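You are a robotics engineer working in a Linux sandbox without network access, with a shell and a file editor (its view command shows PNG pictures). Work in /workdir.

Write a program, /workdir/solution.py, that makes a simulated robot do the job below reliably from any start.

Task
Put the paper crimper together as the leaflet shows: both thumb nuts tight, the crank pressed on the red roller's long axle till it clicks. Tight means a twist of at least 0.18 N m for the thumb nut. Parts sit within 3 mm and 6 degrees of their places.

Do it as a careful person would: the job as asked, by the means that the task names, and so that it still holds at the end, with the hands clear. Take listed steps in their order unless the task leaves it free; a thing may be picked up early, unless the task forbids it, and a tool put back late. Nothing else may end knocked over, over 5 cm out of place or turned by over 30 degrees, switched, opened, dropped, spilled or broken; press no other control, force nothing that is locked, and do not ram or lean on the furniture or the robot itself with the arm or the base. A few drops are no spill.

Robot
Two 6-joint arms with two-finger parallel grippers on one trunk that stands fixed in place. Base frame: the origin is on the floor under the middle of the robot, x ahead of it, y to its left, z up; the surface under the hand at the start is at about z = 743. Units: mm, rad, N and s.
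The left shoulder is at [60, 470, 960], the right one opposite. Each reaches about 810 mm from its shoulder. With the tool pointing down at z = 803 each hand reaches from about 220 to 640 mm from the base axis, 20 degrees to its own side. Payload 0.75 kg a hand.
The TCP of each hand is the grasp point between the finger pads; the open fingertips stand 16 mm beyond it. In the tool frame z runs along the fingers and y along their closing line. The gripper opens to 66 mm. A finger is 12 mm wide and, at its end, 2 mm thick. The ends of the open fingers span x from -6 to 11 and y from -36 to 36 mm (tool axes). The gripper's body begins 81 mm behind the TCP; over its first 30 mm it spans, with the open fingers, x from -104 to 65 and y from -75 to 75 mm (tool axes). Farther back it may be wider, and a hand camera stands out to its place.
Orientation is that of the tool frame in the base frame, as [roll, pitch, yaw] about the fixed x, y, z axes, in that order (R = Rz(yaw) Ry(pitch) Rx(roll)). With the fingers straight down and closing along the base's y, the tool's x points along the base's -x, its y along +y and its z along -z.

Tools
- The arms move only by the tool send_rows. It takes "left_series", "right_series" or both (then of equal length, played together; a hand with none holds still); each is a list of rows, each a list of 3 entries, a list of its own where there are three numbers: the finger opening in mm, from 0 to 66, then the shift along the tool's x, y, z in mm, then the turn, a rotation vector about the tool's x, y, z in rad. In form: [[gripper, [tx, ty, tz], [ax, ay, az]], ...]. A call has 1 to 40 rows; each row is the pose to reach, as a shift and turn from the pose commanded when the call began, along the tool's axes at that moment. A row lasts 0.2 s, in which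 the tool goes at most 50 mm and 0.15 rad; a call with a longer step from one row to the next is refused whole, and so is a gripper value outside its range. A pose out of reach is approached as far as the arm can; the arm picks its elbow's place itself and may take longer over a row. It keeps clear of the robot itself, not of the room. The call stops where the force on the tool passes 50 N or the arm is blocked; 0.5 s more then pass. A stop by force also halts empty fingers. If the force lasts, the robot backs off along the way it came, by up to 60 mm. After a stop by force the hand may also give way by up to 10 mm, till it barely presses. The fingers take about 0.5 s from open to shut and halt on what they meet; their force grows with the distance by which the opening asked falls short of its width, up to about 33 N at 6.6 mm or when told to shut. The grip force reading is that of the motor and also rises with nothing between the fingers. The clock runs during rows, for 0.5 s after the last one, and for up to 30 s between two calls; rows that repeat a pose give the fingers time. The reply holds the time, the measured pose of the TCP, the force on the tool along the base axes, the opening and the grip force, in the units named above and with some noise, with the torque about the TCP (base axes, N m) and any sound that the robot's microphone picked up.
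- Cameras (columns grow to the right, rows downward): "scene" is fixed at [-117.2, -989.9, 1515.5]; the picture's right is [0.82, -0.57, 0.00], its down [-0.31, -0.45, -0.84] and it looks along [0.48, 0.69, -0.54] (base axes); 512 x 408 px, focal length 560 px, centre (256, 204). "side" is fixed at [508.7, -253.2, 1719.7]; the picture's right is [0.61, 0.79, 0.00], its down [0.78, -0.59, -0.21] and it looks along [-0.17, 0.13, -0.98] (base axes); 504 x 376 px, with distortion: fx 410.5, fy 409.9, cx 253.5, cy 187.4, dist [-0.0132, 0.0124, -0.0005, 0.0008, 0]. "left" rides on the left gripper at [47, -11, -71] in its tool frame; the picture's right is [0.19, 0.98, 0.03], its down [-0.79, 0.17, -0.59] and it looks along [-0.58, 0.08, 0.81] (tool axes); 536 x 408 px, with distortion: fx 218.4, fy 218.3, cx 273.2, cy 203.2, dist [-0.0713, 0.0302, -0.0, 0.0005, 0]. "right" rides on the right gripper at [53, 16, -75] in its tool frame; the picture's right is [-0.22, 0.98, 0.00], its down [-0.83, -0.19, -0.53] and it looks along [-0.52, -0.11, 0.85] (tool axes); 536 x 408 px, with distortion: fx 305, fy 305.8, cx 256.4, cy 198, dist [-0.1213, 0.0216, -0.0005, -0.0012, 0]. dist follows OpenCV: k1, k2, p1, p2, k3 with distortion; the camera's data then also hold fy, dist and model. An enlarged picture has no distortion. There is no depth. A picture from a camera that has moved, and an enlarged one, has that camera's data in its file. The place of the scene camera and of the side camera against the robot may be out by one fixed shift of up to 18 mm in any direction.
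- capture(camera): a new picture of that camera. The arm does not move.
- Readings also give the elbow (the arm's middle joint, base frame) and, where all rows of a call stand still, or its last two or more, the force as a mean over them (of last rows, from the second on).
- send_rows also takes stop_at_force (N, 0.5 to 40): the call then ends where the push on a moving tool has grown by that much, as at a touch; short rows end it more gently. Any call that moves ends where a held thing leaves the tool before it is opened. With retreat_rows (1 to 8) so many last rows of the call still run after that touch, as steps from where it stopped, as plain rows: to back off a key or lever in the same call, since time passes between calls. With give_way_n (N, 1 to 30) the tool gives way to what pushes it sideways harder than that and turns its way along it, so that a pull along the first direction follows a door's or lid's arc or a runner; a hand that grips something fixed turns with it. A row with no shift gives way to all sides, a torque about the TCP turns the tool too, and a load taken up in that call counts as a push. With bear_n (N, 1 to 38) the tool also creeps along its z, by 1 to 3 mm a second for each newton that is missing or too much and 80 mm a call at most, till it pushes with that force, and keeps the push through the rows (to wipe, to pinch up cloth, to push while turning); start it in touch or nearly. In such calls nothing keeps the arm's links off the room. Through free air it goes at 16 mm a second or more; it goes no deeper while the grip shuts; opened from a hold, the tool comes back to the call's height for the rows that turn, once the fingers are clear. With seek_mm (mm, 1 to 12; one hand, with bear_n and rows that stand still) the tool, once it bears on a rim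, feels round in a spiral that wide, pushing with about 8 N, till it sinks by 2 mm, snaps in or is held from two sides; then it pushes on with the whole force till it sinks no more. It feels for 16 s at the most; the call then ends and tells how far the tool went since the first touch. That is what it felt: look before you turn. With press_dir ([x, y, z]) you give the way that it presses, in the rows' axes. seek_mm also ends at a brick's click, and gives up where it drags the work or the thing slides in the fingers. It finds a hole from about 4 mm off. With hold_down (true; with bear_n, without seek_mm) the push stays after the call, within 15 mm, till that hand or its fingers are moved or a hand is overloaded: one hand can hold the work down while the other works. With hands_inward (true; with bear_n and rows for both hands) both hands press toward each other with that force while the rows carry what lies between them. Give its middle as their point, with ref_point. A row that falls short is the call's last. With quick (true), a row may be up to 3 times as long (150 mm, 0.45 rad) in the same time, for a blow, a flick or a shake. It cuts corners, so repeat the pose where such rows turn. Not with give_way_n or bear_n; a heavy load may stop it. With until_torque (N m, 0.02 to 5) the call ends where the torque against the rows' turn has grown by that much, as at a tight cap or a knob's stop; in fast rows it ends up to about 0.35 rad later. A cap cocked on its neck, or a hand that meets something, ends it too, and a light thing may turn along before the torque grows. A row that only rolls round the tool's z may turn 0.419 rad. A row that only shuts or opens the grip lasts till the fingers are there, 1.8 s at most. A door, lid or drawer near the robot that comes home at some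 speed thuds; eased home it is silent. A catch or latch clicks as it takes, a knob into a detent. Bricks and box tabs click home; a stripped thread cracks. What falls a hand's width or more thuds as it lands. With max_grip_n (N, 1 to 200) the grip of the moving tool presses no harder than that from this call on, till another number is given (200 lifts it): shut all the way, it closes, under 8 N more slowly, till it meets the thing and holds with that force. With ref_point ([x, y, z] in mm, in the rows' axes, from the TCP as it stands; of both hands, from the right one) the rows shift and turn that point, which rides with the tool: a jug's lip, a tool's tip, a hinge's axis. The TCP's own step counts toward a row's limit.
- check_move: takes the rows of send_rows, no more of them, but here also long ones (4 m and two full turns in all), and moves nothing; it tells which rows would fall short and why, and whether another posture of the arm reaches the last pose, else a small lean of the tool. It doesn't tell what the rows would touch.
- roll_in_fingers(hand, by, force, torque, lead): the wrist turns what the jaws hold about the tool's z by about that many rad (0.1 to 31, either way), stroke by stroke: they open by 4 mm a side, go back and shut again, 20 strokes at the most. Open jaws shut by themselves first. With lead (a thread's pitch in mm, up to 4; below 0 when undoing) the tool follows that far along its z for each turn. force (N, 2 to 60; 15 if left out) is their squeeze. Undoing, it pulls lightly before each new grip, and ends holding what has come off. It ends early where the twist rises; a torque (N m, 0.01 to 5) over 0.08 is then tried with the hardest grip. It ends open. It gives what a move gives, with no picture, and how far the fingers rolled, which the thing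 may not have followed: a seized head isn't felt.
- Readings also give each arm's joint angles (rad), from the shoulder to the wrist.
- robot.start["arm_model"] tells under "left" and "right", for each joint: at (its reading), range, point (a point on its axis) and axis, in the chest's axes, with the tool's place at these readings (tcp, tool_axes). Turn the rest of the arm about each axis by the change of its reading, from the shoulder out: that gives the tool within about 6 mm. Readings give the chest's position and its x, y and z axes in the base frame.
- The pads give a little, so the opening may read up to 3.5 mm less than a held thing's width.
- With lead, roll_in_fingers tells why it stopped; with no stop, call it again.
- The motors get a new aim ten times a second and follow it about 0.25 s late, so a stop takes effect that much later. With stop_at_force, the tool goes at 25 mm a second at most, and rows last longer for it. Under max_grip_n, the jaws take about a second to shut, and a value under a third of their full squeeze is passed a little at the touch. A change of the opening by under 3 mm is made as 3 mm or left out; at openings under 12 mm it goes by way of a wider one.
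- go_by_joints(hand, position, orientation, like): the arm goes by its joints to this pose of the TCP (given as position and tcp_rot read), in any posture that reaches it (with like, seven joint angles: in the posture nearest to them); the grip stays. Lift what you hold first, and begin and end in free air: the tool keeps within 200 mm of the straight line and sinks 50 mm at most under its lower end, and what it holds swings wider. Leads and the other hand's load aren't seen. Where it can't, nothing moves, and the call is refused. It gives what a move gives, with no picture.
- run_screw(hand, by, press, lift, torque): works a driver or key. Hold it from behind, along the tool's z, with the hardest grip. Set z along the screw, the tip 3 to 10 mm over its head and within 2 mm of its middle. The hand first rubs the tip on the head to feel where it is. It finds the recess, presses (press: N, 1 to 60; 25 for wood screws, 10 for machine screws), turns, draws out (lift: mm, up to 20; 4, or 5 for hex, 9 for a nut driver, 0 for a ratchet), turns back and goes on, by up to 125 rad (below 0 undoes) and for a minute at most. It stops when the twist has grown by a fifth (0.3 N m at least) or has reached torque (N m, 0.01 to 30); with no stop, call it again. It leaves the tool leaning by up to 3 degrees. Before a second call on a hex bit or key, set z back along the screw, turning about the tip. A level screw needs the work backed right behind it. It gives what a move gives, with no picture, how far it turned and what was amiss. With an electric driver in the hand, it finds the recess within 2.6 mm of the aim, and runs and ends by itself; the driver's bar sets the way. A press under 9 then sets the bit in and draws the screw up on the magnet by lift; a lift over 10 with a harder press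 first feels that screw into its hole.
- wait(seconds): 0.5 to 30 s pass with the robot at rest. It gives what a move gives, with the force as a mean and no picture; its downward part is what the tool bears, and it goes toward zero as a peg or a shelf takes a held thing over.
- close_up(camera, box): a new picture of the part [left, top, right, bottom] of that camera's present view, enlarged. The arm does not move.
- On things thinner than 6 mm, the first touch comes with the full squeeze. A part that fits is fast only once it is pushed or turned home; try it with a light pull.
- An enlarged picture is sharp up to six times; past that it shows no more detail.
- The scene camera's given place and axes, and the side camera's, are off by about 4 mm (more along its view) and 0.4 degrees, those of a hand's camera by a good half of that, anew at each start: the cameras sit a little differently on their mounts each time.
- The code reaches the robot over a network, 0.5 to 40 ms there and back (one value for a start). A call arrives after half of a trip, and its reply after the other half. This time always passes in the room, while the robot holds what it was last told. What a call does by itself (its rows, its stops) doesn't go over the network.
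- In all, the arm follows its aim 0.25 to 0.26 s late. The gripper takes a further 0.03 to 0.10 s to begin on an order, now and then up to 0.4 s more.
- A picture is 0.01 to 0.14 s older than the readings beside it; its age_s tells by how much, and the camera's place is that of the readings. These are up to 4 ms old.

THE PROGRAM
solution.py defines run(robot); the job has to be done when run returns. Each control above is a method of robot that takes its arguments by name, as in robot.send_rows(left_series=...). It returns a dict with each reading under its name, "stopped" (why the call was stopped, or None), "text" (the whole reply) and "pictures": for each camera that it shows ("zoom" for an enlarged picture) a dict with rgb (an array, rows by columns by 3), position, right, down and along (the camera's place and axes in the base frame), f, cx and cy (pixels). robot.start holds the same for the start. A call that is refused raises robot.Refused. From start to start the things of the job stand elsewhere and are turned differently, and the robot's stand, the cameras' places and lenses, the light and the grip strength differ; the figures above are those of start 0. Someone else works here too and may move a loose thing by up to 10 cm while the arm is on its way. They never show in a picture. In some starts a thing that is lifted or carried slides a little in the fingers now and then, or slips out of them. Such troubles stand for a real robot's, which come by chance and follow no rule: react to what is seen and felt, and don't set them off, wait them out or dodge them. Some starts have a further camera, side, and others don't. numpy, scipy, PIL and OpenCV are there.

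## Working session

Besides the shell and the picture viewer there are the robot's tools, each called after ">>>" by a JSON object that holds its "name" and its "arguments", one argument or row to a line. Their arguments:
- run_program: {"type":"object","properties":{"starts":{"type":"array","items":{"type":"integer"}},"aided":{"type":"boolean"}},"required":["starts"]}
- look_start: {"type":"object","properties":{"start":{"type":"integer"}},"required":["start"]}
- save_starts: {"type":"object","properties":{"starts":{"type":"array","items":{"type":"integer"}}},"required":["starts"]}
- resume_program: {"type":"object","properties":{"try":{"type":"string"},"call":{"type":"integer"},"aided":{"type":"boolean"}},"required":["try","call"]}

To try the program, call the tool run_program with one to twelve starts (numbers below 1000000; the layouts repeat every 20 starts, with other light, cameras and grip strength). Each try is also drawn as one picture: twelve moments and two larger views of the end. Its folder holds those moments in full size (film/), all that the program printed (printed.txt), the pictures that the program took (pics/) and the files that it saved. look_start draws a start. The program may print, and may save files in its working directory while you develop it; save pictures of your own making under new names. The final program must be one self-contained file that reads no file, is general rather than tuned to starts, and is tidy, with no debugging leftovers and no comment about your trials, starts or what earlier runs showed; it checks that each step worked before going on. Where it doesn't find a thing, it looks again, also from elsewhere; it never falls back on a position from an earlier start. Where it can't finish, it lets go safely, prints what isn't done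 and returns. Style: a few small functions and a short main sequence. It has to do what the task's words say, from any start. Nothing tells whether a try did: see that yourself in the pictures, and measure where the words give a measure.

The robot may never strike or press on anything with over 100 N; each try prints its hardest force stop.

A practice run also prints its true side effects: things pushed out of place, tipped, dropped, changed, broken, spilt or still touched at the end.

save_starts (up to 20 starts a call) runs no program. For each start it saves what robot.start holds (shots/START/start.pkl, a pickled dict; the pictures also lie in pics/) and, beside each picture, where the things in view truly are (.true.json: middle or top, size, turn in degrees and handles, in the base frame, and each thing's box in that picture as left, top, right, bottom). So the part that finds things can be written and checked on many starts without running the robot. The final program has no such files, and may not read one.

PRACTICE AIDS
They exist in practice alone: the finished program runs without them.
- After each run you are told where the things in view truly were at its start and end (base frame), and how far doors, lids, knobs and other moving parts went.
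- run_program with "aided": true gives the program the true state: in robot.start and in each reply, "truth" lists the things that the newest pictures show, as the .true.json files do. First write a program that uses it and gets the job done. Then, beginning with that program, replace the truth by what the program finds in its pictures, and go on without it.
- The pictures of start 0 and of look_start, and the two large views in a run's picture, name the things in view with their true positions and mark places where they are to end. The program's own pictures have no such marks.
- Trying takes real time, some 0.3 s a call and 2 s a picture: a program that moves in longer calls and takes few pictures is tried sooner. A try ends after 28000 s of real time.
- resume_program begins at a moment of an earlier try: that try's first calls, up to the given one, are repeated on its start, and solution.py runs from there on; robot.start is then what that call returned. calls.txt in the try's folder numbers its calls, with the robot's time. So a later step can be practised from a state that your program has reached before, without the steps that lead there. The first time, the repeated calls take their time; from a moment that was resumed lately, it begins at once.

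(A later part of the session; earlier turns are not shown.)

```bash
. /workdir/env.sh; cd /workdir; wc -l src/*; cat src/j_skills.py
```

```text
   78 src/a_geometry.py
  169 src/b_shapes.py
  164 src/c_vision.py
   63 src/d_filter.py
  225 src/e_arm.py
  154 src/f_parts.py
  184 src/g_bench.py
  155 src/h_moving.py
  190 src/i_planning.py
  397 src/j_skills.py
   22 src/z_main.py
 1801 total
# ------------------------------------------------------------------------------------------------------ skills


def watch(bench, arm, *parts):
    """Measures parts afresh from where the hand is."""
    for part in parts:
        expect(bench.track(arm, part) is not False, f"the {part.name} isn't where it was")


def confirm(bench, part):
    """Tells whether a part is about where it is believed to be, and makes sure of which way up and round it lies."""
    loose, examined = part.bearer is bench.board, False
    for _ in range(4):
        arm = bench.arm_for(part.pose()[:3, 3])
        if look_at(bench, part, arm) and (examined or len(part.kind.faces) == 1 or not loose):
            if part not in (bench.frame, bench.red) or bench.orient(arm, part):
                return True
        elif loose:
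            found = bench.examine(arm, part, bench.heart(part))
            examined = found.met > 0.5
            if examined:
                bench.adopt(arm, part, found)
    return False


def locate(bench, part):
    """Finds a part: where it was, else near there, else anywhere on the board or the frame."""
    missed_at = []
    while not (part.found and confirm(bench, part)):
        expect(len(missed_at) < 4, f"the {part.name} can't be made out")
        missed_at.append(bench.heart(part))
        part.found = False
        search(bench, [part], missed_at[:1] * 2, heights=(6, 123, 72, 18), spurned=missed_at[1:])


def tool_for(arm, part, goal):
    return goal @ inv(part.pose()) @ arm.pose()


def seize(bench, part, move):
    """Grips a part; the fingers centre and square it. On a loose one they come down as steeply as they can."""
    arm, loose, axes = move.arm, part.bearer is bench.board, (part.pose() @ move.grasp)[:3, :3].T
    up = unit(Z - axes[1, 2] * axes[1]) if loose else -axes[2]
    arm.opening = min(move.width + 2 * JAW_ROOM, OPEN)
    travel(bench, arm, part.pose() @ move.grasp @ shift(-1.3 * HOVER * Z))
    watch(bench, arm, part)
    arm.opening = move.width + (JAW_ROOM if loose else SEAT_ROOM)
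    arm.glide(part.pose() @ move.grasp @ shift(-30 * Z), 0.25)
    watch(bench, arm, part)
    tool = part.pose() @ move.grasp
    tips, = fingertips(tool, [arm.opening])
    floor = min(bench.board.pose()[2, 3], carry(bench.sized(part.pose()), part.shape.corners)[:, 2].min())
    tool = shift(max(0, floor + 1.2 - tips[:, 2].min()) * Z) @ tool
    for back in (15, 5):
        arm.glide(shift(back * up) @ tool, 0.25)
    arm.settle(tool, 2.0, 1.0)
    if (arm.pose() - tool)[2, 3] > 3:
        bench.board.snags = np.vstack([bench.board.snags, tips])
        raise Mishap(f"the fingers don't get round the {part.name}")
    arm.grip(0)
    expect(abs(arm.width + 1 - move.width) < (9 if move.rough else 4), f"the fingers missed the {part.name}")
    part.pass_to(arm, axial_doubt(move.grasp[:3, 1], 0.7, 3, 0.015, 0.08))
    if not move.rough:
        bench.belief.learn(lambda: gap(part.pose() @ move.grasp, arm.pose())[1::2] / (0.3, 0.015, 0.01))


def release(arm, by):
    """Opens the fingers by so much and draws them back."""
    pose = arm.pose()
    arm.grip(min(arm.width + by + 1, OPEN))
    for back, pace in ((3, 0.1), (16, 0.2), (HOVER + 15, 0.4)):
        arm.glide(pose @ shift(-back * Z), pace, free=back > 10)
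    arm.haven = None


def set_down(bench, arm, part, place):
    travel(bench, arm, tool_for(arm, part, shift(HOVER * Z) @ place))
    bench.track(arm, part)
    for height in (12, 3, -1):
        arm.glide(tool_for(arm, part, shift(height * Z) @ place), free=height > 5)
    bench.lay(part)
    release(arm, JAW_ROOM)


def slide_frame(bench, path):
    """Draws the frame along as much of the path as one grip allows. It is too heavy to lift; the hand only eases it."""
    def suits(option):
        side, k = option
        return all(room(bench.arms[side], poses[0] @ tools[k] @ shift(-back * Z), widths[k] + more, scene) > 0
                   for back, more in ((0, 4), (0, JAW_ROOM), (20, JAW_ROOM)))
    frame, (tools, widths, tolls) = bench.frame, grasps(bench, bench.frame)
    poses, scene = np.array([frame.pose(), *path]), bench.bodies(*bench.arms) + bench.board.walls()
    efforts = np.array([effort(arm, poses[:, None] @ tools, HOVER * Z) for arm in bench.arms])
    able = np.cumprod(efforts < 8, axis=1)
    costs = np.where(able[:, 1], np.where(able, efforts, 0).max(1) - able.sum(1) + tolls, np.inf)
    side, k = cheapest(np.moveaxis(np.indices(costs.shape), 0, -1), costs, suits, "grip on the frame")
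    arm, last = bench.arms[side], able[side, :, k].sum() - 1
    seize(bench, frame, SimpleNamespace(arm=arm, grasp=tools[k], width=widths[k], rough=False))
    arm.haven, unloaded, square = None, arm.lead, arm.width
    for pose in [*poses[:last], *[poses[last]] * 3]:
        arm.glide(tool_for(arm, frame, shift(2.5 * Z) @ pose), 0.4)
        straining = abs((arm.lead - unloaded) * STIFFNESS).max() > 12000
        if straining or norm(gap(frame.pose(), pose)[:3]) > 45 or not -4 < arm.width - square < 2.5:
            break
    arm.lead = unloaded
    arm.press(0 * Z)
    bench.lay(frame)
    release(arm, JAW_ROOM)


def arrange(bench, parts):
    """Slides the frame to where the hands can fit these parts, if it doesn't stand so."""
    for _ in range(7):
        path = frame_path(bench, parts)
        if not path:
            break
        slide_frame(bench, path)
        locate(bench, bench.frame)
        search(bench, [], [path[0][:3, 3]], least_views=1)


def stand_by(bench, arm, part, goal, tools):
    """Brings the free hand's camera to watch the held part go in; gives the arm that has the best view."""
    with suppress(Mishap):
        gaze(bench, bench.other(arm), carry(bench.sized(goal), part.shape.dots[::8]), 210, 1.0, part, busy=tools)
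        return bench.other(arm)
    return arm


def insert(bench, arm, part, seat):
    """Lines the held part up with its seat and feeds it in. Where it catches, it is drawn back and lined up anew."""
    frame, way, entry, grasp = bench.frame, np.array(part.kind.way), bench.scale() * part.kind.entry, part.offset
    last = entry - 3 if part is bench.crank else -2.0

    def tool_at(height):
        return tool_for(arm, part, frame.pose() @ shift(height * way) @ seat)

    def short():
        return max(way @ ((inv(frame.pose()) @ part.pose() - seat) @ (x, 0, 0, 1))[:3] for x in part.kind.ends)

    def look_again():
        part.loosen(axial_doubt(grasp[1, :3], 1, 0.1, 0.05, 0.005))
        frame.loosen(level_doubt(frame.pose(), 0.7, 0, 0.01, 0))
        bench.track(eye, frame)
        bench.track(eye, part)
        expect(norm(gap(arm.pose() @ grasp, part.pose())[3:]) < 0.35, f"the {part.name} has tipped in the fingers")

    def feed(height):
        while height > last:
            height = max(min(height, short()) - (4.5 if height > entry - 8 else 10), last)
            arm.glide(tool_at(height), 0.1, free=height > entry + 2)
            if part is not bench.crank and (entry - 16 < height < entry - 4 or height == last):
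                look_again()
            if short() > height + 7:
                return False
        return part is not bench.crank or feel_on(bench, arm) or short() < 9
    travel(bench, arm, tool_at(entry + HOVER))
    watch(bench, arm, part, frame)
    busy = [tool_at(height) for height in (entry, 0, entry + HOVER)]
    eye = stand_by(bench, arm, part, frame.pose() @ shift(entry * way) @ seat, busy)
    watch(bench, eye, frame)
    for height in (entry + 26, entry + 14):
        arm.glide(tool_at(height), 0.15)
    bench.track(eye, part)
    if part is bench.crank:
        park(bench, bench.other(arm))
        hold_down(bench, bench.other(arm), tool_at(-10))
        eye = arm
    watch(bench, arm, frame, part)
    for attempt in range(3 if part is bench.crank else 5):
        arm.glide(tool_at(entry + 9), 0.15, free=not attempt)
        if attempt:
            look_again()
        arm.settle(tool_at(entry + 5), 1.0, 3.0, frame.pose()[:3, :3] @ way)
        if feed(short()):
            return
    raise Mishap(f"the {part.name} doesn't go in")


def hold_down(bench, arm, other_tool):
    """Presses the closed fingertips on the bridge, clear of where the other hand is to go."""
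    top = (bench.sized(bench.frame.pose()) @ HOLD_DOWN)[:3]
    tools = np.array([tool @ shift(-FINGERTIP[0] * Z) for x, y in itertools.product(np.linspace(-0.9, 0.9, 7), repeat=2)
                      for tool in turned(shift(top) @ swing(Z, np.array([x, y, 1])) @ turn(np.pi * Y), Z, 8)])
    apart = norm((tools @ shift(-130 * Z) - other_tool @ shift(-130 * Z))[:, :3, 3], axis=1)
    scene = bench.other(arm).bodies(other_tool, OPEN) + bench.board.walls()
    tool = cheapest(tools, effort(arm, tools, HOVER * Z) + (np.maximum(230 - apart, 0) / 30) ** 2,
                    lambda tool: room(arm, tool, 0, scene) >= FAR, "way to hold the frame")
    against = inv(bench.frame.pose()) @ tool
    arm.opening = 0
    travel(bench, arm, shift(HOVER * Z) @ tool, alone=False)
    bench.track(arm, bench.frame)
    for height in (10, -2):
        arm.glide(shift(height * Z) @ bench.frame.pose() @ against, free=height > 0)
    brace(bench, arm, PUSHES[0])


def brace(bench, arm, push):
    """Lets the hand that holds the frame down lean against a push on the axle; gives the axle's direction."""
    axle = bench.frame.pose()[:3, 0]
    arm.press(min(push - 5, 14) * axle - 30 * Z)
    bench.frame.loosen(level_doubt(bench.frame.pose(), push / 5, 0, push / 500, 0))
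    return axle


def feel_on(bench, arm):
    """Feels the held crank onto the axle with the lightest push; tells whether that made it click."""
    bench.sounds.clear()
    axle = brace(bench, bench.other(arm), PUSHES[0])
    if not arm.send([arm.aim] * 2, bear_n=PUSHES[0], seek_mm=4, press_dir=(-axle @ arm.pose()[:3, :3]).tolist()):
        arm.anchor(arm.q)
    bench.track(arm, bench.frame)
    if not bench.clicked():
        watch(bench, arm, bench.crank)
    return bench.clicked()


def press_on(bench, arm, seat):
    """Presses the held crank on, ever harder, till it clicks. If it doesn't, or slips, it is eased back."""
    for push in PUSHES[1:-2]:
        off = gap(bench.frame.pose() @ seat, bench.crank.pose())
        expect(norm(off[1:3]) < 6 and norm(off[4:]) < 0.22, "the crank has missed the axle")
        if norm(off[1:3]) > 3.5 or norm(arm.force) > 38:
            break
        arm.press(-push * brace(bench, bench.other(arm), push), sliding=True)
        bench.track(arm, bench.frame)
        if bench.clicked():
            return arm.press(0 * Z)
    arm.glide(tool_for(arm, bench.crank, bench.frame.pose() @ shift(3.5 * X) @ seat), 0.1, free=False)


def push_home(bench, arm):
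    """Pushes on the crank's hub with the closed fingertips, ever harder, till it clicks."""
    frame, axle = bench.frame, brace(bench, bench.other(arm), PUSHES[0])
    arm.grip(0)
    bench.track(arm, frame)
    tips, = fingertips(arm.pose(), [0])
    tool = shift(carry(bench.sized(frame.pose()), HUB_END) - min(tips, key=axle.dot)) @ arm.pose()
    arm.haven = shift(30 * axle + 25 * Z) @ tool
    for pose in (arm.haven, shift(22 * axle) @ tool, shift(14 * axle) @ tool):
        arm.glide(pose)
    arm.glide(tool, 0.1, free=False)
    for push in PUSHES:
        if not bench.clicked():
            arm.press(-push * brace(bench, bench.other(arm), push), sliding=True)
    withdraw(bench, arm)


def sits(bench, part, sunk=(0,)):
    """Tells by looking whether a part that was let go in the frame is in its seat; a nut may have sunk from there."""
    frame, let_go = bench.frame, inv(bench.frame.pose()) @ part.pose()
    arm = bench.arm_for(part.pose()[:3, 3])
    seats = np.vstack([shift(-bench.scale() * depth * Z) @ free_seats(bench, part) for depth in sunk])
    seat = min(seats, key=lambda seat: norm(gap(seat, let_go) / TOLERANCE))
    for look in range(4):
        part.assume(frame, frame.pose() @ (seat if look < 2 or part is bench.crank else let_go), doubt(2, 0.04))
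        seen = look_at(bench, part, arm)
        bench.track(arm, frame)
        if part is bench.crank:  # It swings down under its own weight.
            seat = seats[np.argmax(bench.rate(arm, part, frame.pose() @ seats))]
            part.assume(frame, frame.pose() @ seat, axial_doubt(X, 2, 2, 0.15, 0.04))
            seen = bench.track(arm, part)
            seat = seat @ turn(gap(frame.pose() @ seat, part.pose())[3] * X)
        if seen and norm(gap(frame.pose() @ seat, part.pose()) / TOLERANCE) < 1:
            part.assume(frame, frame.pose() @ seat, doubt(0.4, 0.005))
            return part is not bench.crank or bench.clicked()
    return False


def carry_out(bench, part, move):
    """Takes a part up and puts it in its seat, or at a place where it can be gripped anew."""
    arm, kind = move.arm, part.kind
    lift = HOVER * Z if part.bearer is bench.board else bench.frame.pose()[:3, :3] @ kind.way * (kind.entry + 20)
    seize(bench, part, move)
    arm.glide(shift(lift) @ arm.pose(), 0.4)
    if move.seat is None:
        return set_down(bench, arm, part, move.place)
    insert(bench, arm, part, move.seat)
    if kind is CRANK and not bench.clicked():
        press_on(bench, arm, move.seat)
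    part.pass_to(bench.frame, doubt(2, 0.04))
    release(arm, SEAT_ROOM)
    if kind is CRANK:
        if not bench.clicked():
            push_home(bench, arm)
        withdraw(bench, bench.other(arm))
    park(bench, *bench.arms)


def install(bench, parts):
    """Brings the first of these parts to its seat."""
    part = parts[0]
    sunk = np.linspace(0, THREAD * (part.kind is NUT), 3)
    for _ in range(6):
        if part.found and part.bearer is bench.frame and sits(bench, part, sunk):
            return
        arrange(bench, parts)
        locate(bench, part)
        try:
            move = plan(bench, part)
        except Mishap:
            part.setbacks += 1
            search(bench, [], [bench.heart(part) + 40 * X] * 2, least_views=10)
            raise
        carry_out(bench, part, move)
    raise Mishap(f"the {part.name} isn't in its seat")


def wring(arm):
    """Turns on in small steps, bearing down so that the frame stays; tells whether the nut is tight."""
    arm.press(-12 * Z)
    last = most = 0
    for step in range(20):
        if arm.aim[5] > 2.85 or most > 0.31 or step > 8 and most < 0.1:
            break
        arm.roll(0.06)
        last, most = arm.twist, max(most, (last + arm.twist) / 2)
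    arm.press(0 * Z)
    return most > 0.25


def tighten(bench, nut):
    """Runs a nut down its stud, stroke by stroke, till two grips in a row find it tight."""
    def tool_at(height):
        tool = shift(nut.pose()[:3, 3] + (13 + height) * Z) @ turn(np.pi * Y)
        return tool @ turn((-stroke - arm.angles(tool)[5]) * Z)
    arm, stroke, tight = bench.arm_for(nut.pose()[:3, 3]), 2.4, 0
    stroke = stroke if np.isfinite(arm.strain(tool_at(HOVER))) else 2.0
    arm.opening = 26 + JAW_ROOM
    travel(bench, arm, tool_at(HOVER))
    watch(bench, arm, bench.frame, nut)
    for height in (20, 8, 3):
        arm.glide(tool_at(height))
    for _ in range(16):
        arm.settle(tool_at(0), 1.3, 1.8)
        arm.grip(0)
        expect(abs(arm.width - 25 * bench.scale()) < 4, f"the fingers missed the {nut.name}")
        tight = tight + 1 if (tight or arm.roll(2 * stroke, 0.15, until_torque=0.1)) and wring(arm) else 0
        arm.grip(26 + JAW_ROOM)
        bench.frame.loosen(level_doubt(bench.frame.pose(), 1, 0, 0.05 if tight else 0.01, 0))
        nut.loosen(level_doubt(nut.pose(), 0, 1, 0, 0))
        if tight == 2:
            break
        arm.roll(-stroke - arm.aim[5])
        watch(bench, arm, nut)
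    release(arm, 0)
    park(bench, arm)
    expect(tight and sits(bench, nut, [THREAD]), f"the {nut.name} isn't tight on the bridge")


def withdraw(bench, arm):
    """Takes a hand out of its work; it keeps only a loose part that it still holds."""
    arm.anchor(arm.q)
    for part in bench.held_by(arm):
        arm.grip(0)
        if part is bench.frame or arm.width < 4:
            bench.lay(part)
            part.found = part is bench.frame
    if not bench.held_by(arm):
        arm.grip(min(arm.width + SEAT_ROOM, OPEN) if arm.width > 4 else 0)
    if arm.haven is not None:
        arm.glide(arm.haven, 0.4, free=False)


def put_aside(bench, arm, part):
    """Sets a held part down where that is easiest. One that has tipped in the fingers tips back on the board."""
    places, scene = free_places(bench, part), bench.bodies(part, *bench.arms) + bench.board.walls()
    tips = np.linspace(-1.2, 1.2, 13)
    grips = np.array([tool_for(arm, part, np.eye(4)) @ shift(10 * Z) @ turn(tip * Y) @ shift(-10 * Z) for tip in tips])
    tools = places[:, None] @ grips
    costs = effort(arm, tools, HOVER * Z) + np.minimum(footing(bench, part, places, grips, [arm.width] * len(tips)), 20)
    costs += 10 * abs(tips)
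    tool = cheapest(tools, costs, lambda tool: room(arm, tool, OPEN, scene) > 3, "place to set it down")
    set_down(bench, arm, part, tool @ inv(arm.pose()) @ part.pose())


def recover(bench):
    """Frees both hands after a mishap, and sets down what they hold."""
    for arm in sorted(bench.arms, key=lambda arm: not bench.held_by(arm)):
        withdraw(bench, arm)
    park(bench, *bench.arms)
    locate(bench, bench.frame)
    for arm in bench.arms:
        for part in bench.held_by(arm):
            put_aside(bench, arm, part)


def persist(bench, step, *arguments, tries=6):
    """Does a step, beginning it anew after a mishap."""
    for left in range(tries)[::-1]:
        try:
            if left < tries - 1:
                recover(bench)
            return step(bench, *arguments)
        except (Mishap, bench.robot.Refused) as trouble:
            print(f"Trouble: {trouble}")
            expect(left, trouble)
```

```bash
. /workdir/env.sh; cd /workdir; cat src/f_parts.py src/i_planning.py
```

```text
# ------------------------------------------------------------------------------------------------------- parts


@dataclass(eq=False)
class Kind:
    """What is known about a sort of part, at the kit's nominal size."""
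    shape: Shape
    paint: int                  # It is spotted by a patch of this paint,
    patch: float                # of this radius,
    heart: tuple = (0, 0, 0)    # about this point.
    faces: tuple = (Z,)         # It lies with one of these directions up,
    yaws: tuple = (0,)          # and looks different at each of these yaws.
    spin: int = None            # It is round about this axis.
    trust: float = 0.3          # Its model's edges count this much,
    proof: float = 0.56         # and to know it, this share of them has to be met.
    holds: tuple = ()           # It is gripped at a point, along a closing line, over a width, at a toll,
    depth: float = 6            # with the fingertips this far past the point.
    seats: tuple = ()           # It belongs at one of these poses in the frame,
    way: tuple = (0, 0, 1)      # comes in from this side
    entry: float = 0            # and first meets the frame this far from its seat,
    ends: tuple = (0,)          # at these places along its x.
    leans: tuple = ((0,), (0,))  # There the hand has room with these slopes along the frame's x and y,
    bend: float = 0.72          # and feeds it well with the elbow bent at least this much.


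def turned(pose, axis, count):
    return [pose @ turn(angle * axis) for angle in around(count)]


def round_holds(places, width, count, most):
    """Holds on a cylinder about x, with closing lines up to most steps off the level."""
    return [((x, 0, 0), turn(2 * np.pi * k / count * X)[:3, 1], width, abs(x - places[0]) / 10)
            for x in places for k in range(-most, most + 1)]


BOTH_ENDS = (-UPRIGHT_X, UPRIGHT_X)
ROUGH = 4.0  # The toll of a hold that serves to carry a part but not to fit it.
FRAME = Kind(frame_shape(), TEAL, 45, (0, 0, 30), yaws=around(24), trust=1,
             holds=[((0, -34.4, 62), Y, 31.3, 0)] + [((x, 0, 66), Y, 36.6, 5) for x in BOTH_ENDS])
RED_ROLLER = Kind(roller_shape(RED, 94), RED, 18, yaws=around(24), spin=0, trust=0.15,
                  holds=round_holds((0, -12, 12), 30, 30, 3), depth=5, seats=turned(shift(RED_Z * Z), X, 30),
                  entry=POST_TOP + 4 - RED_Z, ends=BOTH_ENDS, leans=((-0.2, 0, 0.2), (0.45,)))
YELLOW_ROLLER = Kind(roller_shape(YELLOW, 74.6), YELLOW, 18, yaws=around(12, np.pi), spin=0, trust=0.15,
                     holds=round_holds((0,), 30, 30, 3), depth=7,
                     seats=[T for end in turned(shift(YELLOW_Z * Z), Z, 2) for T in turned(end, X, 30)],
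                     entry=POST_TOP + 4 - YELLOW_Z, ends=BOTH_ENDS, leans=((-0.36, 0, 0.36), (-0.2, 0.2)))
BLOCK = Kind(block_shape(), BRASS, 11, faces=(Z, X, Y, -Z, -X, -Y), yaws=around(16), trust=0.7, proof=0.64,
             holds=[((0, 0, 8), X, 18.5, 0), ((0, 0, 0), Z, 24.4, 0),
                    ((6, 0, 3), Y, 17.7, ROUGH), ((-6, 0, 3), Y, 17.7, ROUGH),
                    ((0, 0, 3), unit(Y + X), 25, 1.5 * ROUGH), ((0, 0, 3), unit(Y - X), 25, 1.5 * ROUGH)],
             seats=turned(shift(UPRIGHT_X, 0, POST_TOP - 12.15), Z, 2), entry=24.4, leans=((0,), (-0.5, 0, 0.5)))
BRIDGE = Kind(bridge_shape(), TEAL, 25, yaws=around(16, np.pi), proof=0.64,
              holds=[((x, 0, z), turn(tilt * X + yaw * Z)[:3, 1], 40 + 18 * abs(yaw),
                      np.abs([x, z, tilt, yaw]) @ (0.05, 0.4, 14, 10))
                     for x in (0, -14, 14) for z in (0, 3.5) for tilt in (0, -0.13, 0.13) for yaw in (0, -0.45, 0.45)],
              depth=7, seats=turned(shift((POST_TOP + 4.1) * Z), Z, 2),
              entry=STUD_TOP - POST_TOP, ends=BOTH_ENDS, leans=((-0.5, 0, 0.5), (0,)))
NUT = Kind(nut_shape(), BLACK, 13, faces=(Z, -Z, X), yaws=around(8), spin=2,
           holds=[((0, 0, z), turn(angle * Z)[:3, 0], 26, toll)
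                  for z, toll in ((2, 0), (-1.5, 2)) for angle in around(6, np.pi)],
           seats=turned(shift(UPRIGHT_X, STUD_Y, BRIDGE_TOP + THREAD + 7), Z, 12), entry=STUD_TOP - BRIDGE_TOP - THREAD)
CRANK = Kind(crank_shape(), ORANGE, 11, (26, 34, 0), (Z, -Z), around(16), trust=0.2,
             holds=round_holds((-4.5,), 18, 24, 2) + [((22, 34, 0), Y, 18, ROUGH), ((0, 0, 0), X, 20.3, 1.5 * ROUGH)],
             depth=4.5, seats=turned(shift(88, 0, RED_Z), X, 24),
             way=(1, 0, 0), entry=16.5, leans=((0.58,), (-0.3, 0, 0.3)), bend=1.05)


class Part:
    """A piece of the kit. Its pose is estimated against what bears it: the board, a hand or the frame."""

    def __init__(self, belief, board, name, kind):
        self.belief, self.name, self.kind, self.shape = belief, name, kind, kind.shape
        self.error = belief.add(np.zeros(6))
        self.found, self.bearer, self.offset = False, board, np.eye(4)
        self.setbacks = 0  # So often no way to its seat was found.

    def pose(self):
        return self.bearer.pose() @ nudged(self.offset, self.belief.x[self.error])

    def assume(self, bearer, pose, spread):
        self.found, self.bearer, self.offset = True, bearer, inv(bearer.pose()) @ pose
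        self.belief.fade(self.error, 0, spread)

    def loosen(self, spread):
        self.belief.P[self.error, self.error] += spread

    def pass_to(self, bearer, spread):
        offset = inv(bearer.pose()) @ self.pose()
        self.belief.replace(self.error, lambda: gap(offset, inv(bearer.pose()) @ self.pose()))
        self.bearer, self.offset = bearer, offset
        self.loosen(spread)


# ------------------------------------------------------------------------------------------------------- board

CELL = 2.5
GRID = np.moveaxis(np.mgrid[100:850:CELL, -750:750:CELL, 0:1], 0, -1)[:, :, 0]
STAND = Shape([box(BLACK, (-100, 172), (-650, 650), (600, 835))], 30)
TABLE = Shape([box(BLACK, (0, 1000), (-900, 900), (-100, 0))], 300)
LEAFLET = Shape([(WHITE, np.array([(x + 0.65 * z, y, z)
                                   for x in (0, 100) for y in (-48, 48) for z in (-115, 115)]))], 15)
STRIPS = np.arange(-336, 337, 96)


def cells(points):
    """The column and row of the grid under each point."""
    return ((points - GRID[0, 0]) / CELL)[..., 1::-1]


def lookup(chart, points):
    column, row = np.moveaxis(cells(points).round().astype(int), -1, 0)
    return chart[np.clip(row, 0, len(chart) - 1), np.clip(column, 0, len(chart.T) - 1)]


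class Board:
    """The purple board: its height, its outline and where it is bare. The leaflet leans behind its far edge."""

    def __init__(self, belief):
        self.belief, self.height = belief, belief.add((8,))
        self.bare, self.table = np.zeros((2, *GRID.shape[:2]), bool)
        self.inside = np.zeros(GRID.shape[:2])
        self.snags = np.zeros((0, 3))  # Here fingertips have come down on something.
        self.feet = np.array([shift(460, y, 0) for y in STRIPS])

    def pose(self):
        return shift(0, 0, 750 + self.belief.x[self.height])

    def walls(self):
        return [(STAND, np.eye(4))] + [(LEAFLET, pose) for pose in self.pose() @ self.feet @ shift(104, 0, 160)]

    def note(self, above, visible):
        """Takes in a picture that is laid out on the grid."""
        r, g, b = np.moveaxis(above.logs, 2, 0)
        self.bare |= ndimage.binary_erosion(visible & (b - g > 0.16) & (b - r > 0) & (r - g > -0.25 * (b - g)))
        self.table |= ndimage.binary_erosion(visible & (r - b > 0.16))
        solid = ndimage.binary_opening(self.bare, iterations=3)
        patches, count = ndimage.label(ndimage.binary_dilation(solid, iterations=2))
        if count:
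            largest = patches == np.bincount(patches[patches > 0]).argmax()
            corners = cv2.boxPoints(cv2.minAreaRect(np.float32(GRID[largest][:, :2]))).astype(float)
            yaw = (heading(corners[1] - corners[0]) + np.pi / 4) % (np.pi / 2) - np.pi / 4
            middle = shift(corners.mean(0), 0) @ turn(yaw * Z)
            half = abs(carry(inv(middle), np.r_[corners[0], 0]))
            self.inside = (half - abs(carry(inv(middle), GRID)))[..., :2].min(-1)
            if half[0] > 140 and half[1] > 250:
                self.bound_leaflet(middle @ shift(half[0] * X))

    def bound_leaflet(self, edge):
        """In each strip behind the far edge, takes the leaflet to stand from where no table has been seen."""
        table = ndimage.binary_closing(self.table | (self.inside > 0), iterations=8)
        strip = np.moveaxis(np.mgrid[35:200:10, -70:71:10, 0:1], 0, -1)
        for foot, y in zip(self.feet, STRIPS):
            clear = lookup(table, carry(edge @ shift(y * Y), strip)).all((1, 2))
            foot[:] = edge @ shift(20 + 10 * np.cumprod(clear).sum(), y, 0)
# ---------------------------------------------------------------------------------------------------- planning

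JAW_ROOM, SEAT_ROOM, HOVER = 14.0, 6.0, 45.0
REGRASP = 6.0
TOLERANCE = (4, 4, 4, 0.1, 0.1, 0.1)
YAW_STEPS, STRIDE = 24, 5
HOLD_DOWN, HUB_END = np.array([-35, 0, BRIDGE_TOP, 1]), np.array([99, 0, RED_Z])
PUSHES = (12, 16, 20, 24, 28, 33, 38, 38)


def grasps(bench, part):
    """Tool poses against the part, with the widths that they grip and their tolls."""
    kind, found = part.kind, []
    for (point, axis, width, toll), angle, flip in itertools.product(kind.holds, around(36), around(2)):
        tool = shift(bench.scale() * np.array(point)) @ swing(Y, axis) @ turn(angle * Y) @ turn(flip * Z)
        if min(tool[:3, 2] @ face for face in kind.faces) < -0.6:
            camera_ahead = tool[0, 0] * kind.way[0] < 0
            tool = tool @ shift(-2.5, 0, kind.depth - FINGERTIP[0])
            found.append((tool, bench.scale() * width, toll + 3 * camera_ahead))
    return [np.array(column) for column in zip(*found)]


def free_seats(bench, part):
    """The part's seats in the frame. Twins have theirs on opposite sides, and either may take either."""
    twins = bench.twins(part)
    taken = [twin.offset[0, 3] for twin in twins if twin.bearer is bench.frame]
    sides = turned(np.eye(4), Z, 1 + len(twins))
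    seats = [side @ placed(seat, bench.scale() * seat[:3, 3]) for side in sides for seat in part.kind.seats]
    return np.array([seat for seat in seats if all(x * seat[0, 3] < 0 for x in taken)])


def free_places(bench, part):
    """Poses in which the part can be set down on the board, within easy reach of either arm or of both."""
    anchors = [(300, y, 0) for y in (-110, 0, 110)]
    anchors += [(x, side * y, 0) for x, y in ((320, 330), (470, 220)) for side in (-1, 1)]
    free, found = np.minimum(bench.free_room(part), bench.board.inside - 12), []
    points = GRID[::STRIDE, ::STRIDE][free[::STRIDE, ::STRIDE] > 25]
    expect(len(points), "there is no room on the board")
    for yaw, face in itertools.product(around(12), part.kind.faces):
        pose = turn(yaw * Z) @ face_up(face)
        rooms = lookup(free, points[:, None] + carry(pose, part.shape.dots[::10])).min(1)
        costs = norm(points[:, None] - anchors, axis=2) + 50 * np.maximum(25 - rooms, 0)[:, None]
        found += [bench.resting(part, placed(pose, point)) for point in points[np.unique(costs.argmin(0))]]
    return np.array(found)


def effort(arm, tools, lifts, bend=0):
    """How awkward it is to work at these tool poses, coming in against lifts, where the elbow needs that bend."""
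    hover = tools.copy()
    hover[..., :3, 3] += lifts
    strain = 0.6 * arm.strain(tools) + 0.2 * (arm.strain(hover) + arm.strain(tools @ shift(-HOVER * Z)))
    round_waist = (unit(np.cross(Z, tools[..., :3, 3] - arm.shoulder)) * unit(lifts)).sum(-1)
    stretch = np.maximum(bend - arm.solve(tools)[..., 2], 0)
    return strain + (round_waist / 0.25) ** 2 + (stretch / 0.09) ** 2


def fingertips(tools, widths):
    """The four corners of the fingertips, for each tool pose with its opening."""
    corners = [[(x, side * width / 2, FINGERTIP[0], 1) for x in FINGERTIP[1] for side in (-1, 1)] for width in widths]
    return (corners @ np.swapaxes(tools, -1, -2))[..., :3]


def footing(bench, part, poses, tools, widths):
    """The cost of where the open fingertips come down: not into the board, and rather not on anything unknown."""
    tips = fingertips(poses[:, None] @ tools, np.add(widths, JAW_ROOM))
    board = bench.board.pose()[2, 3]
    lowest = min(board, carry(bench.sized(part.pose()), part.shape.corners)[:, 2].min())
    unknown = (lookup(bench.free_room(part), tips) < 4) & (tips[..., 2] < board + 10)
    snagged = (norm(tips[..., None, :] - bench.board.snags, axis=-1) < 5).sum((-1, -2))
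    height = (tips[..., 2] - np.where(lookup(bench.board.inside, tips) > 0, board, lowest)).min(-1)
    return np.where(height < -2, np.inf, np.maximum(1 - height, 0) ** 2 + 2 * unknown.any(-1) + 4 * snagged)


def crowding(arm, tool, width, lift, scene):
    """The cost of the room that is left round a hand which comes in against lift and leaves backward."""
    least, way_in = FAR, [shift(d * unit(lift)) @ tool for d in (0, 10, 5, 20, 40)]
    for there in way_in + [tool @ shift(-d * Z) for d in (10, 25, HOVER)]:
        least = min(least, room(arm, there, width, scene))
        if least < 0:
            return np.inf
    return (max(0, 8 - least) / 4) ** 2


def easiest_chain(costs, count):
    """The links (pose, grip) by which a part gets from the first pose to a seat; the poses from count on are seats."""
    value = np.where(np.arange(len(costs)) < count, np.inf, 0)
    for _ in range(5):
        holding = (costs + value[:, None]).min(0)
        value[1:count] = (costs[1:count] + holding).min(1) + REGRASP
    expect(np.isfinite(costs[0] + holding).any(), "no hand can take the part to its seat")
    links, at = [], 0
    while at < count:
        grip = (costs[at] + holding).argmin()
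        links += [(at, grip), ((costs[:, grip] + value).argmin(), grip)]
        at = links[-1][0]
    return links


def plan(bench, part):
    """The first move on the part's easiest way to its seat: straight there, or to a place for a new grip."""
    tools, widths, tolls = grasps(bench, part)
    rests = np.array([part.pose(), *free_places(bench, part)])
    seats, frame = free_seats(bench, part), bench.frame.pose()
    poses, count = np.vstack([rests, frame @ seats]), len(rests)
    lifts = np.array([HOVER * Z] * count + [frame[:3, :3] @ part.kind.way * (part.kind.entry + HOVER)] * len(seats))
    unfit = np.where(tolls < ROUGH, 0, np.inf)
    extras = tolls + np.vstack([footing(bench, part, rests, tools, widths), [unfit] * len(seats)])
    bends = part.kind.bend * (np.arange(len(poses))[:, None] >= count)
    costs = np.hstack([effort(arm, poses[:, None] @ tools, lifts[:, None], bends) + extras for arm in bench.arms])
    scene, checked = bench.bodies(part, *bench.arms) + bench.board.walls(), np.zeros(costs.shape, bool)
    hands = np.tile((poses[:, None] @ tools @ (7, 31, 53, 1))[..., :3], (1, 2, 1))
    while True:
        links = easiest_chain(costs, count)
        for at, grip in [link for link in links if not checked[link]][:1]:
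            (side, k), alike = divmod(grip, len(tools)), abs(hands - hands[at, grip]).max(-1) < 0.01
            width = widths[k] + JAW_ROOM * (at < count if at else part.bearer is bench.board)
            costs[alike] += crowding(bench.arms[side], poses[at] @ tools[k], width, lifts[at], scene)
            checked |= alike
            break
        else:
            goal, (side, k) = links[1][0], divmod(links[1][1], len(tools))
            return SimpleNamespace(arm=bench.arms[side], grasp=tools[k], width=widths[k], rough=tolls[k] >= ROUGH,
                                   place=poses[goal], seat=seats[goal - count] if goal >= count else None)


def fitting_cost(bench, frames, part):
    """How awkward it is to fit a part, for each of these poses of the frame."""
    kind, costs = part.kind, []
    seat = bench.scale() * kind.seats[0][:3, 3] * ((-1, -1, 1) if part in (bench.blocks[1], bench.nuts[1]) else 1)
    leaning = [shift(seat) @ swing(Z, np.array([x, y, 1])) @ turn(np.pi * Y) @ shift(-10 * Z)
               for x, y in itertools.product(*kind.leans)]
    tools = frames[:, None] @ np.array([tool for T in leaning for tool in turned(T, Z, 2)])
    for arm in bench.arms:
        cost = effort(arm, tools, (frames[:, None, :3, :3] @ kind.way) * (kind.entry + HOVER), kind.bend).min(1)
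        if kind not in (BLOCK, NUT) and norm((part.pose()[:3, 3] - arm.shoulder)[:2]) > 600:
            cost += REGRASP * (1 + 3 * part.setbacks) * (arm is not bench.arm_for(part.pose()[:3, 3]))
        if kind is CRANK:
            stretch = norm((frames @ HOLD_DOWN)[:, :2] - bench.other(arm).shoulder[:2], axis=1) - 600
            overhang = -lookup(bench.board.inside, (frames @ (140, 0, 0, 1))[:, :3])
            cost += (np.maximum(stretch, 0) / 40) ** 2 + (np.maximum(overhang, 0) / 25) ** 2
        costs.append(cost)
    return np.minimum(*costs)


def blocking_cost(bench, frames, part):
    """How much the frame would be in the way of the hand that fetches a part; toward far things a hand has to lean."""
    place = part.pose()[:3, 3]
    inward = (bench.arm_for(place).shoulder - place) * (1, 1, 0)
    lean = np.clip(norm(inward) - 560, 0, 130)
    hand = inv(frames) @ np.r_[place + 0.6 * lean * unit(inward), 1]
    apart = np.hypot(np.maximum(abs(hand[:, 0]) - UPRIGHT_X, 0), hand[:, 1])
    return (np.maximum(70 + 30 * part.setbacks + 0.55 * lean - apart, 0) / 20) ** 2 * (part.bearer is bench.board)


def frame_tolls(bench):
    """The toll on each pose (row, column, yaw) of a coarse grid, by how near the frame comes to things there."""
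    free, tolls = np.uint8(np.minimum(bench.free_room(bench.frame, overhang=25), 255)), []
    offsets = CELL * np.moveaxis(np.mgrid[-40:41, -40:41, 0:1], 0, -1)[:, :, 0] / bench.scale()
    for yaw in around(YAW_STEPS // 2, np.pi):
        foot = np.uint8((abs(carry(turn(-yaw * Z), offsets)) <= FRAME.shape.corners.max(0)).all(-1))
        rooms = cv2.erode(free, foot)[::STRIDE, ::STRIDE].astype(float)
        tolls.append((np.maximum(18 - rooms, 0) / 18) ** 2 + 25 * (rooms == 0))
    return np.stack(tolls * 2, -1)


def frame_path(bench, parts):
    """Poses by which to slide the frame to where the first of these parts can be fitted, and the others if may be."""
    def costs(frames):
        each = [fitting_cost(bench, frames, part) + blocking_cost(bench, frames, part) for part in parts]
        return np.minimum(each[0], 50) + sum(np.minimum(cost, 12) for cost in each[1:])

    def pose(cell):
        row, column, yaw = cell
        return bench.board.pose() @ shift(GRID[STRIDE * row, STRIDE * column]) @ turn(around(YAW_STEPS)[yaw] * Z)
    now, tolls = bench.frame.pose(), frame_tolls(bench)
    ends = np.full(tolls.shape, 1000.0)
    firm = tolls < 0.5
    ends[firm] = costs(np.reshape([pose(cell) for cell in np.argwhere(firm)], (-1, 4, 4))) + 10 * tolls[firm]
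    steps = np.moveaxis(np.mgrid[-1:2, -1:2, -1:2], 0, -1)
    lengths, value = norm(steps * (0.08, 0.08, 0.15), axis=-1), ends
    for _ in range(50):
        value = np.minimum(ends, tolls + ndimage.grey_erosion(value, structure=-lengths, mode="wrap") + 0.01)
    cell = np.r_[cells(now[:3, 3])[::-1] / STRIDE, heading(now[:3, 0]) / around(YAW_STEPS)[1]]
    cell, path = tuple(cell.round().astype(int) % value.shape), []
    worthwhile = value[cell] - tolls[cell] + 3 < costs(now[None])[0]
    while worthwhile and value[cell] < ends[cell]:
        neighbours = (cell + steps.reshape(-1, 3)) % value.shape
        cell = tuple(neighbours[(value[tuple(neighbours.T)] + lengths.ravel()).argmin()])
        path.append(pose(cell))
    return path
```

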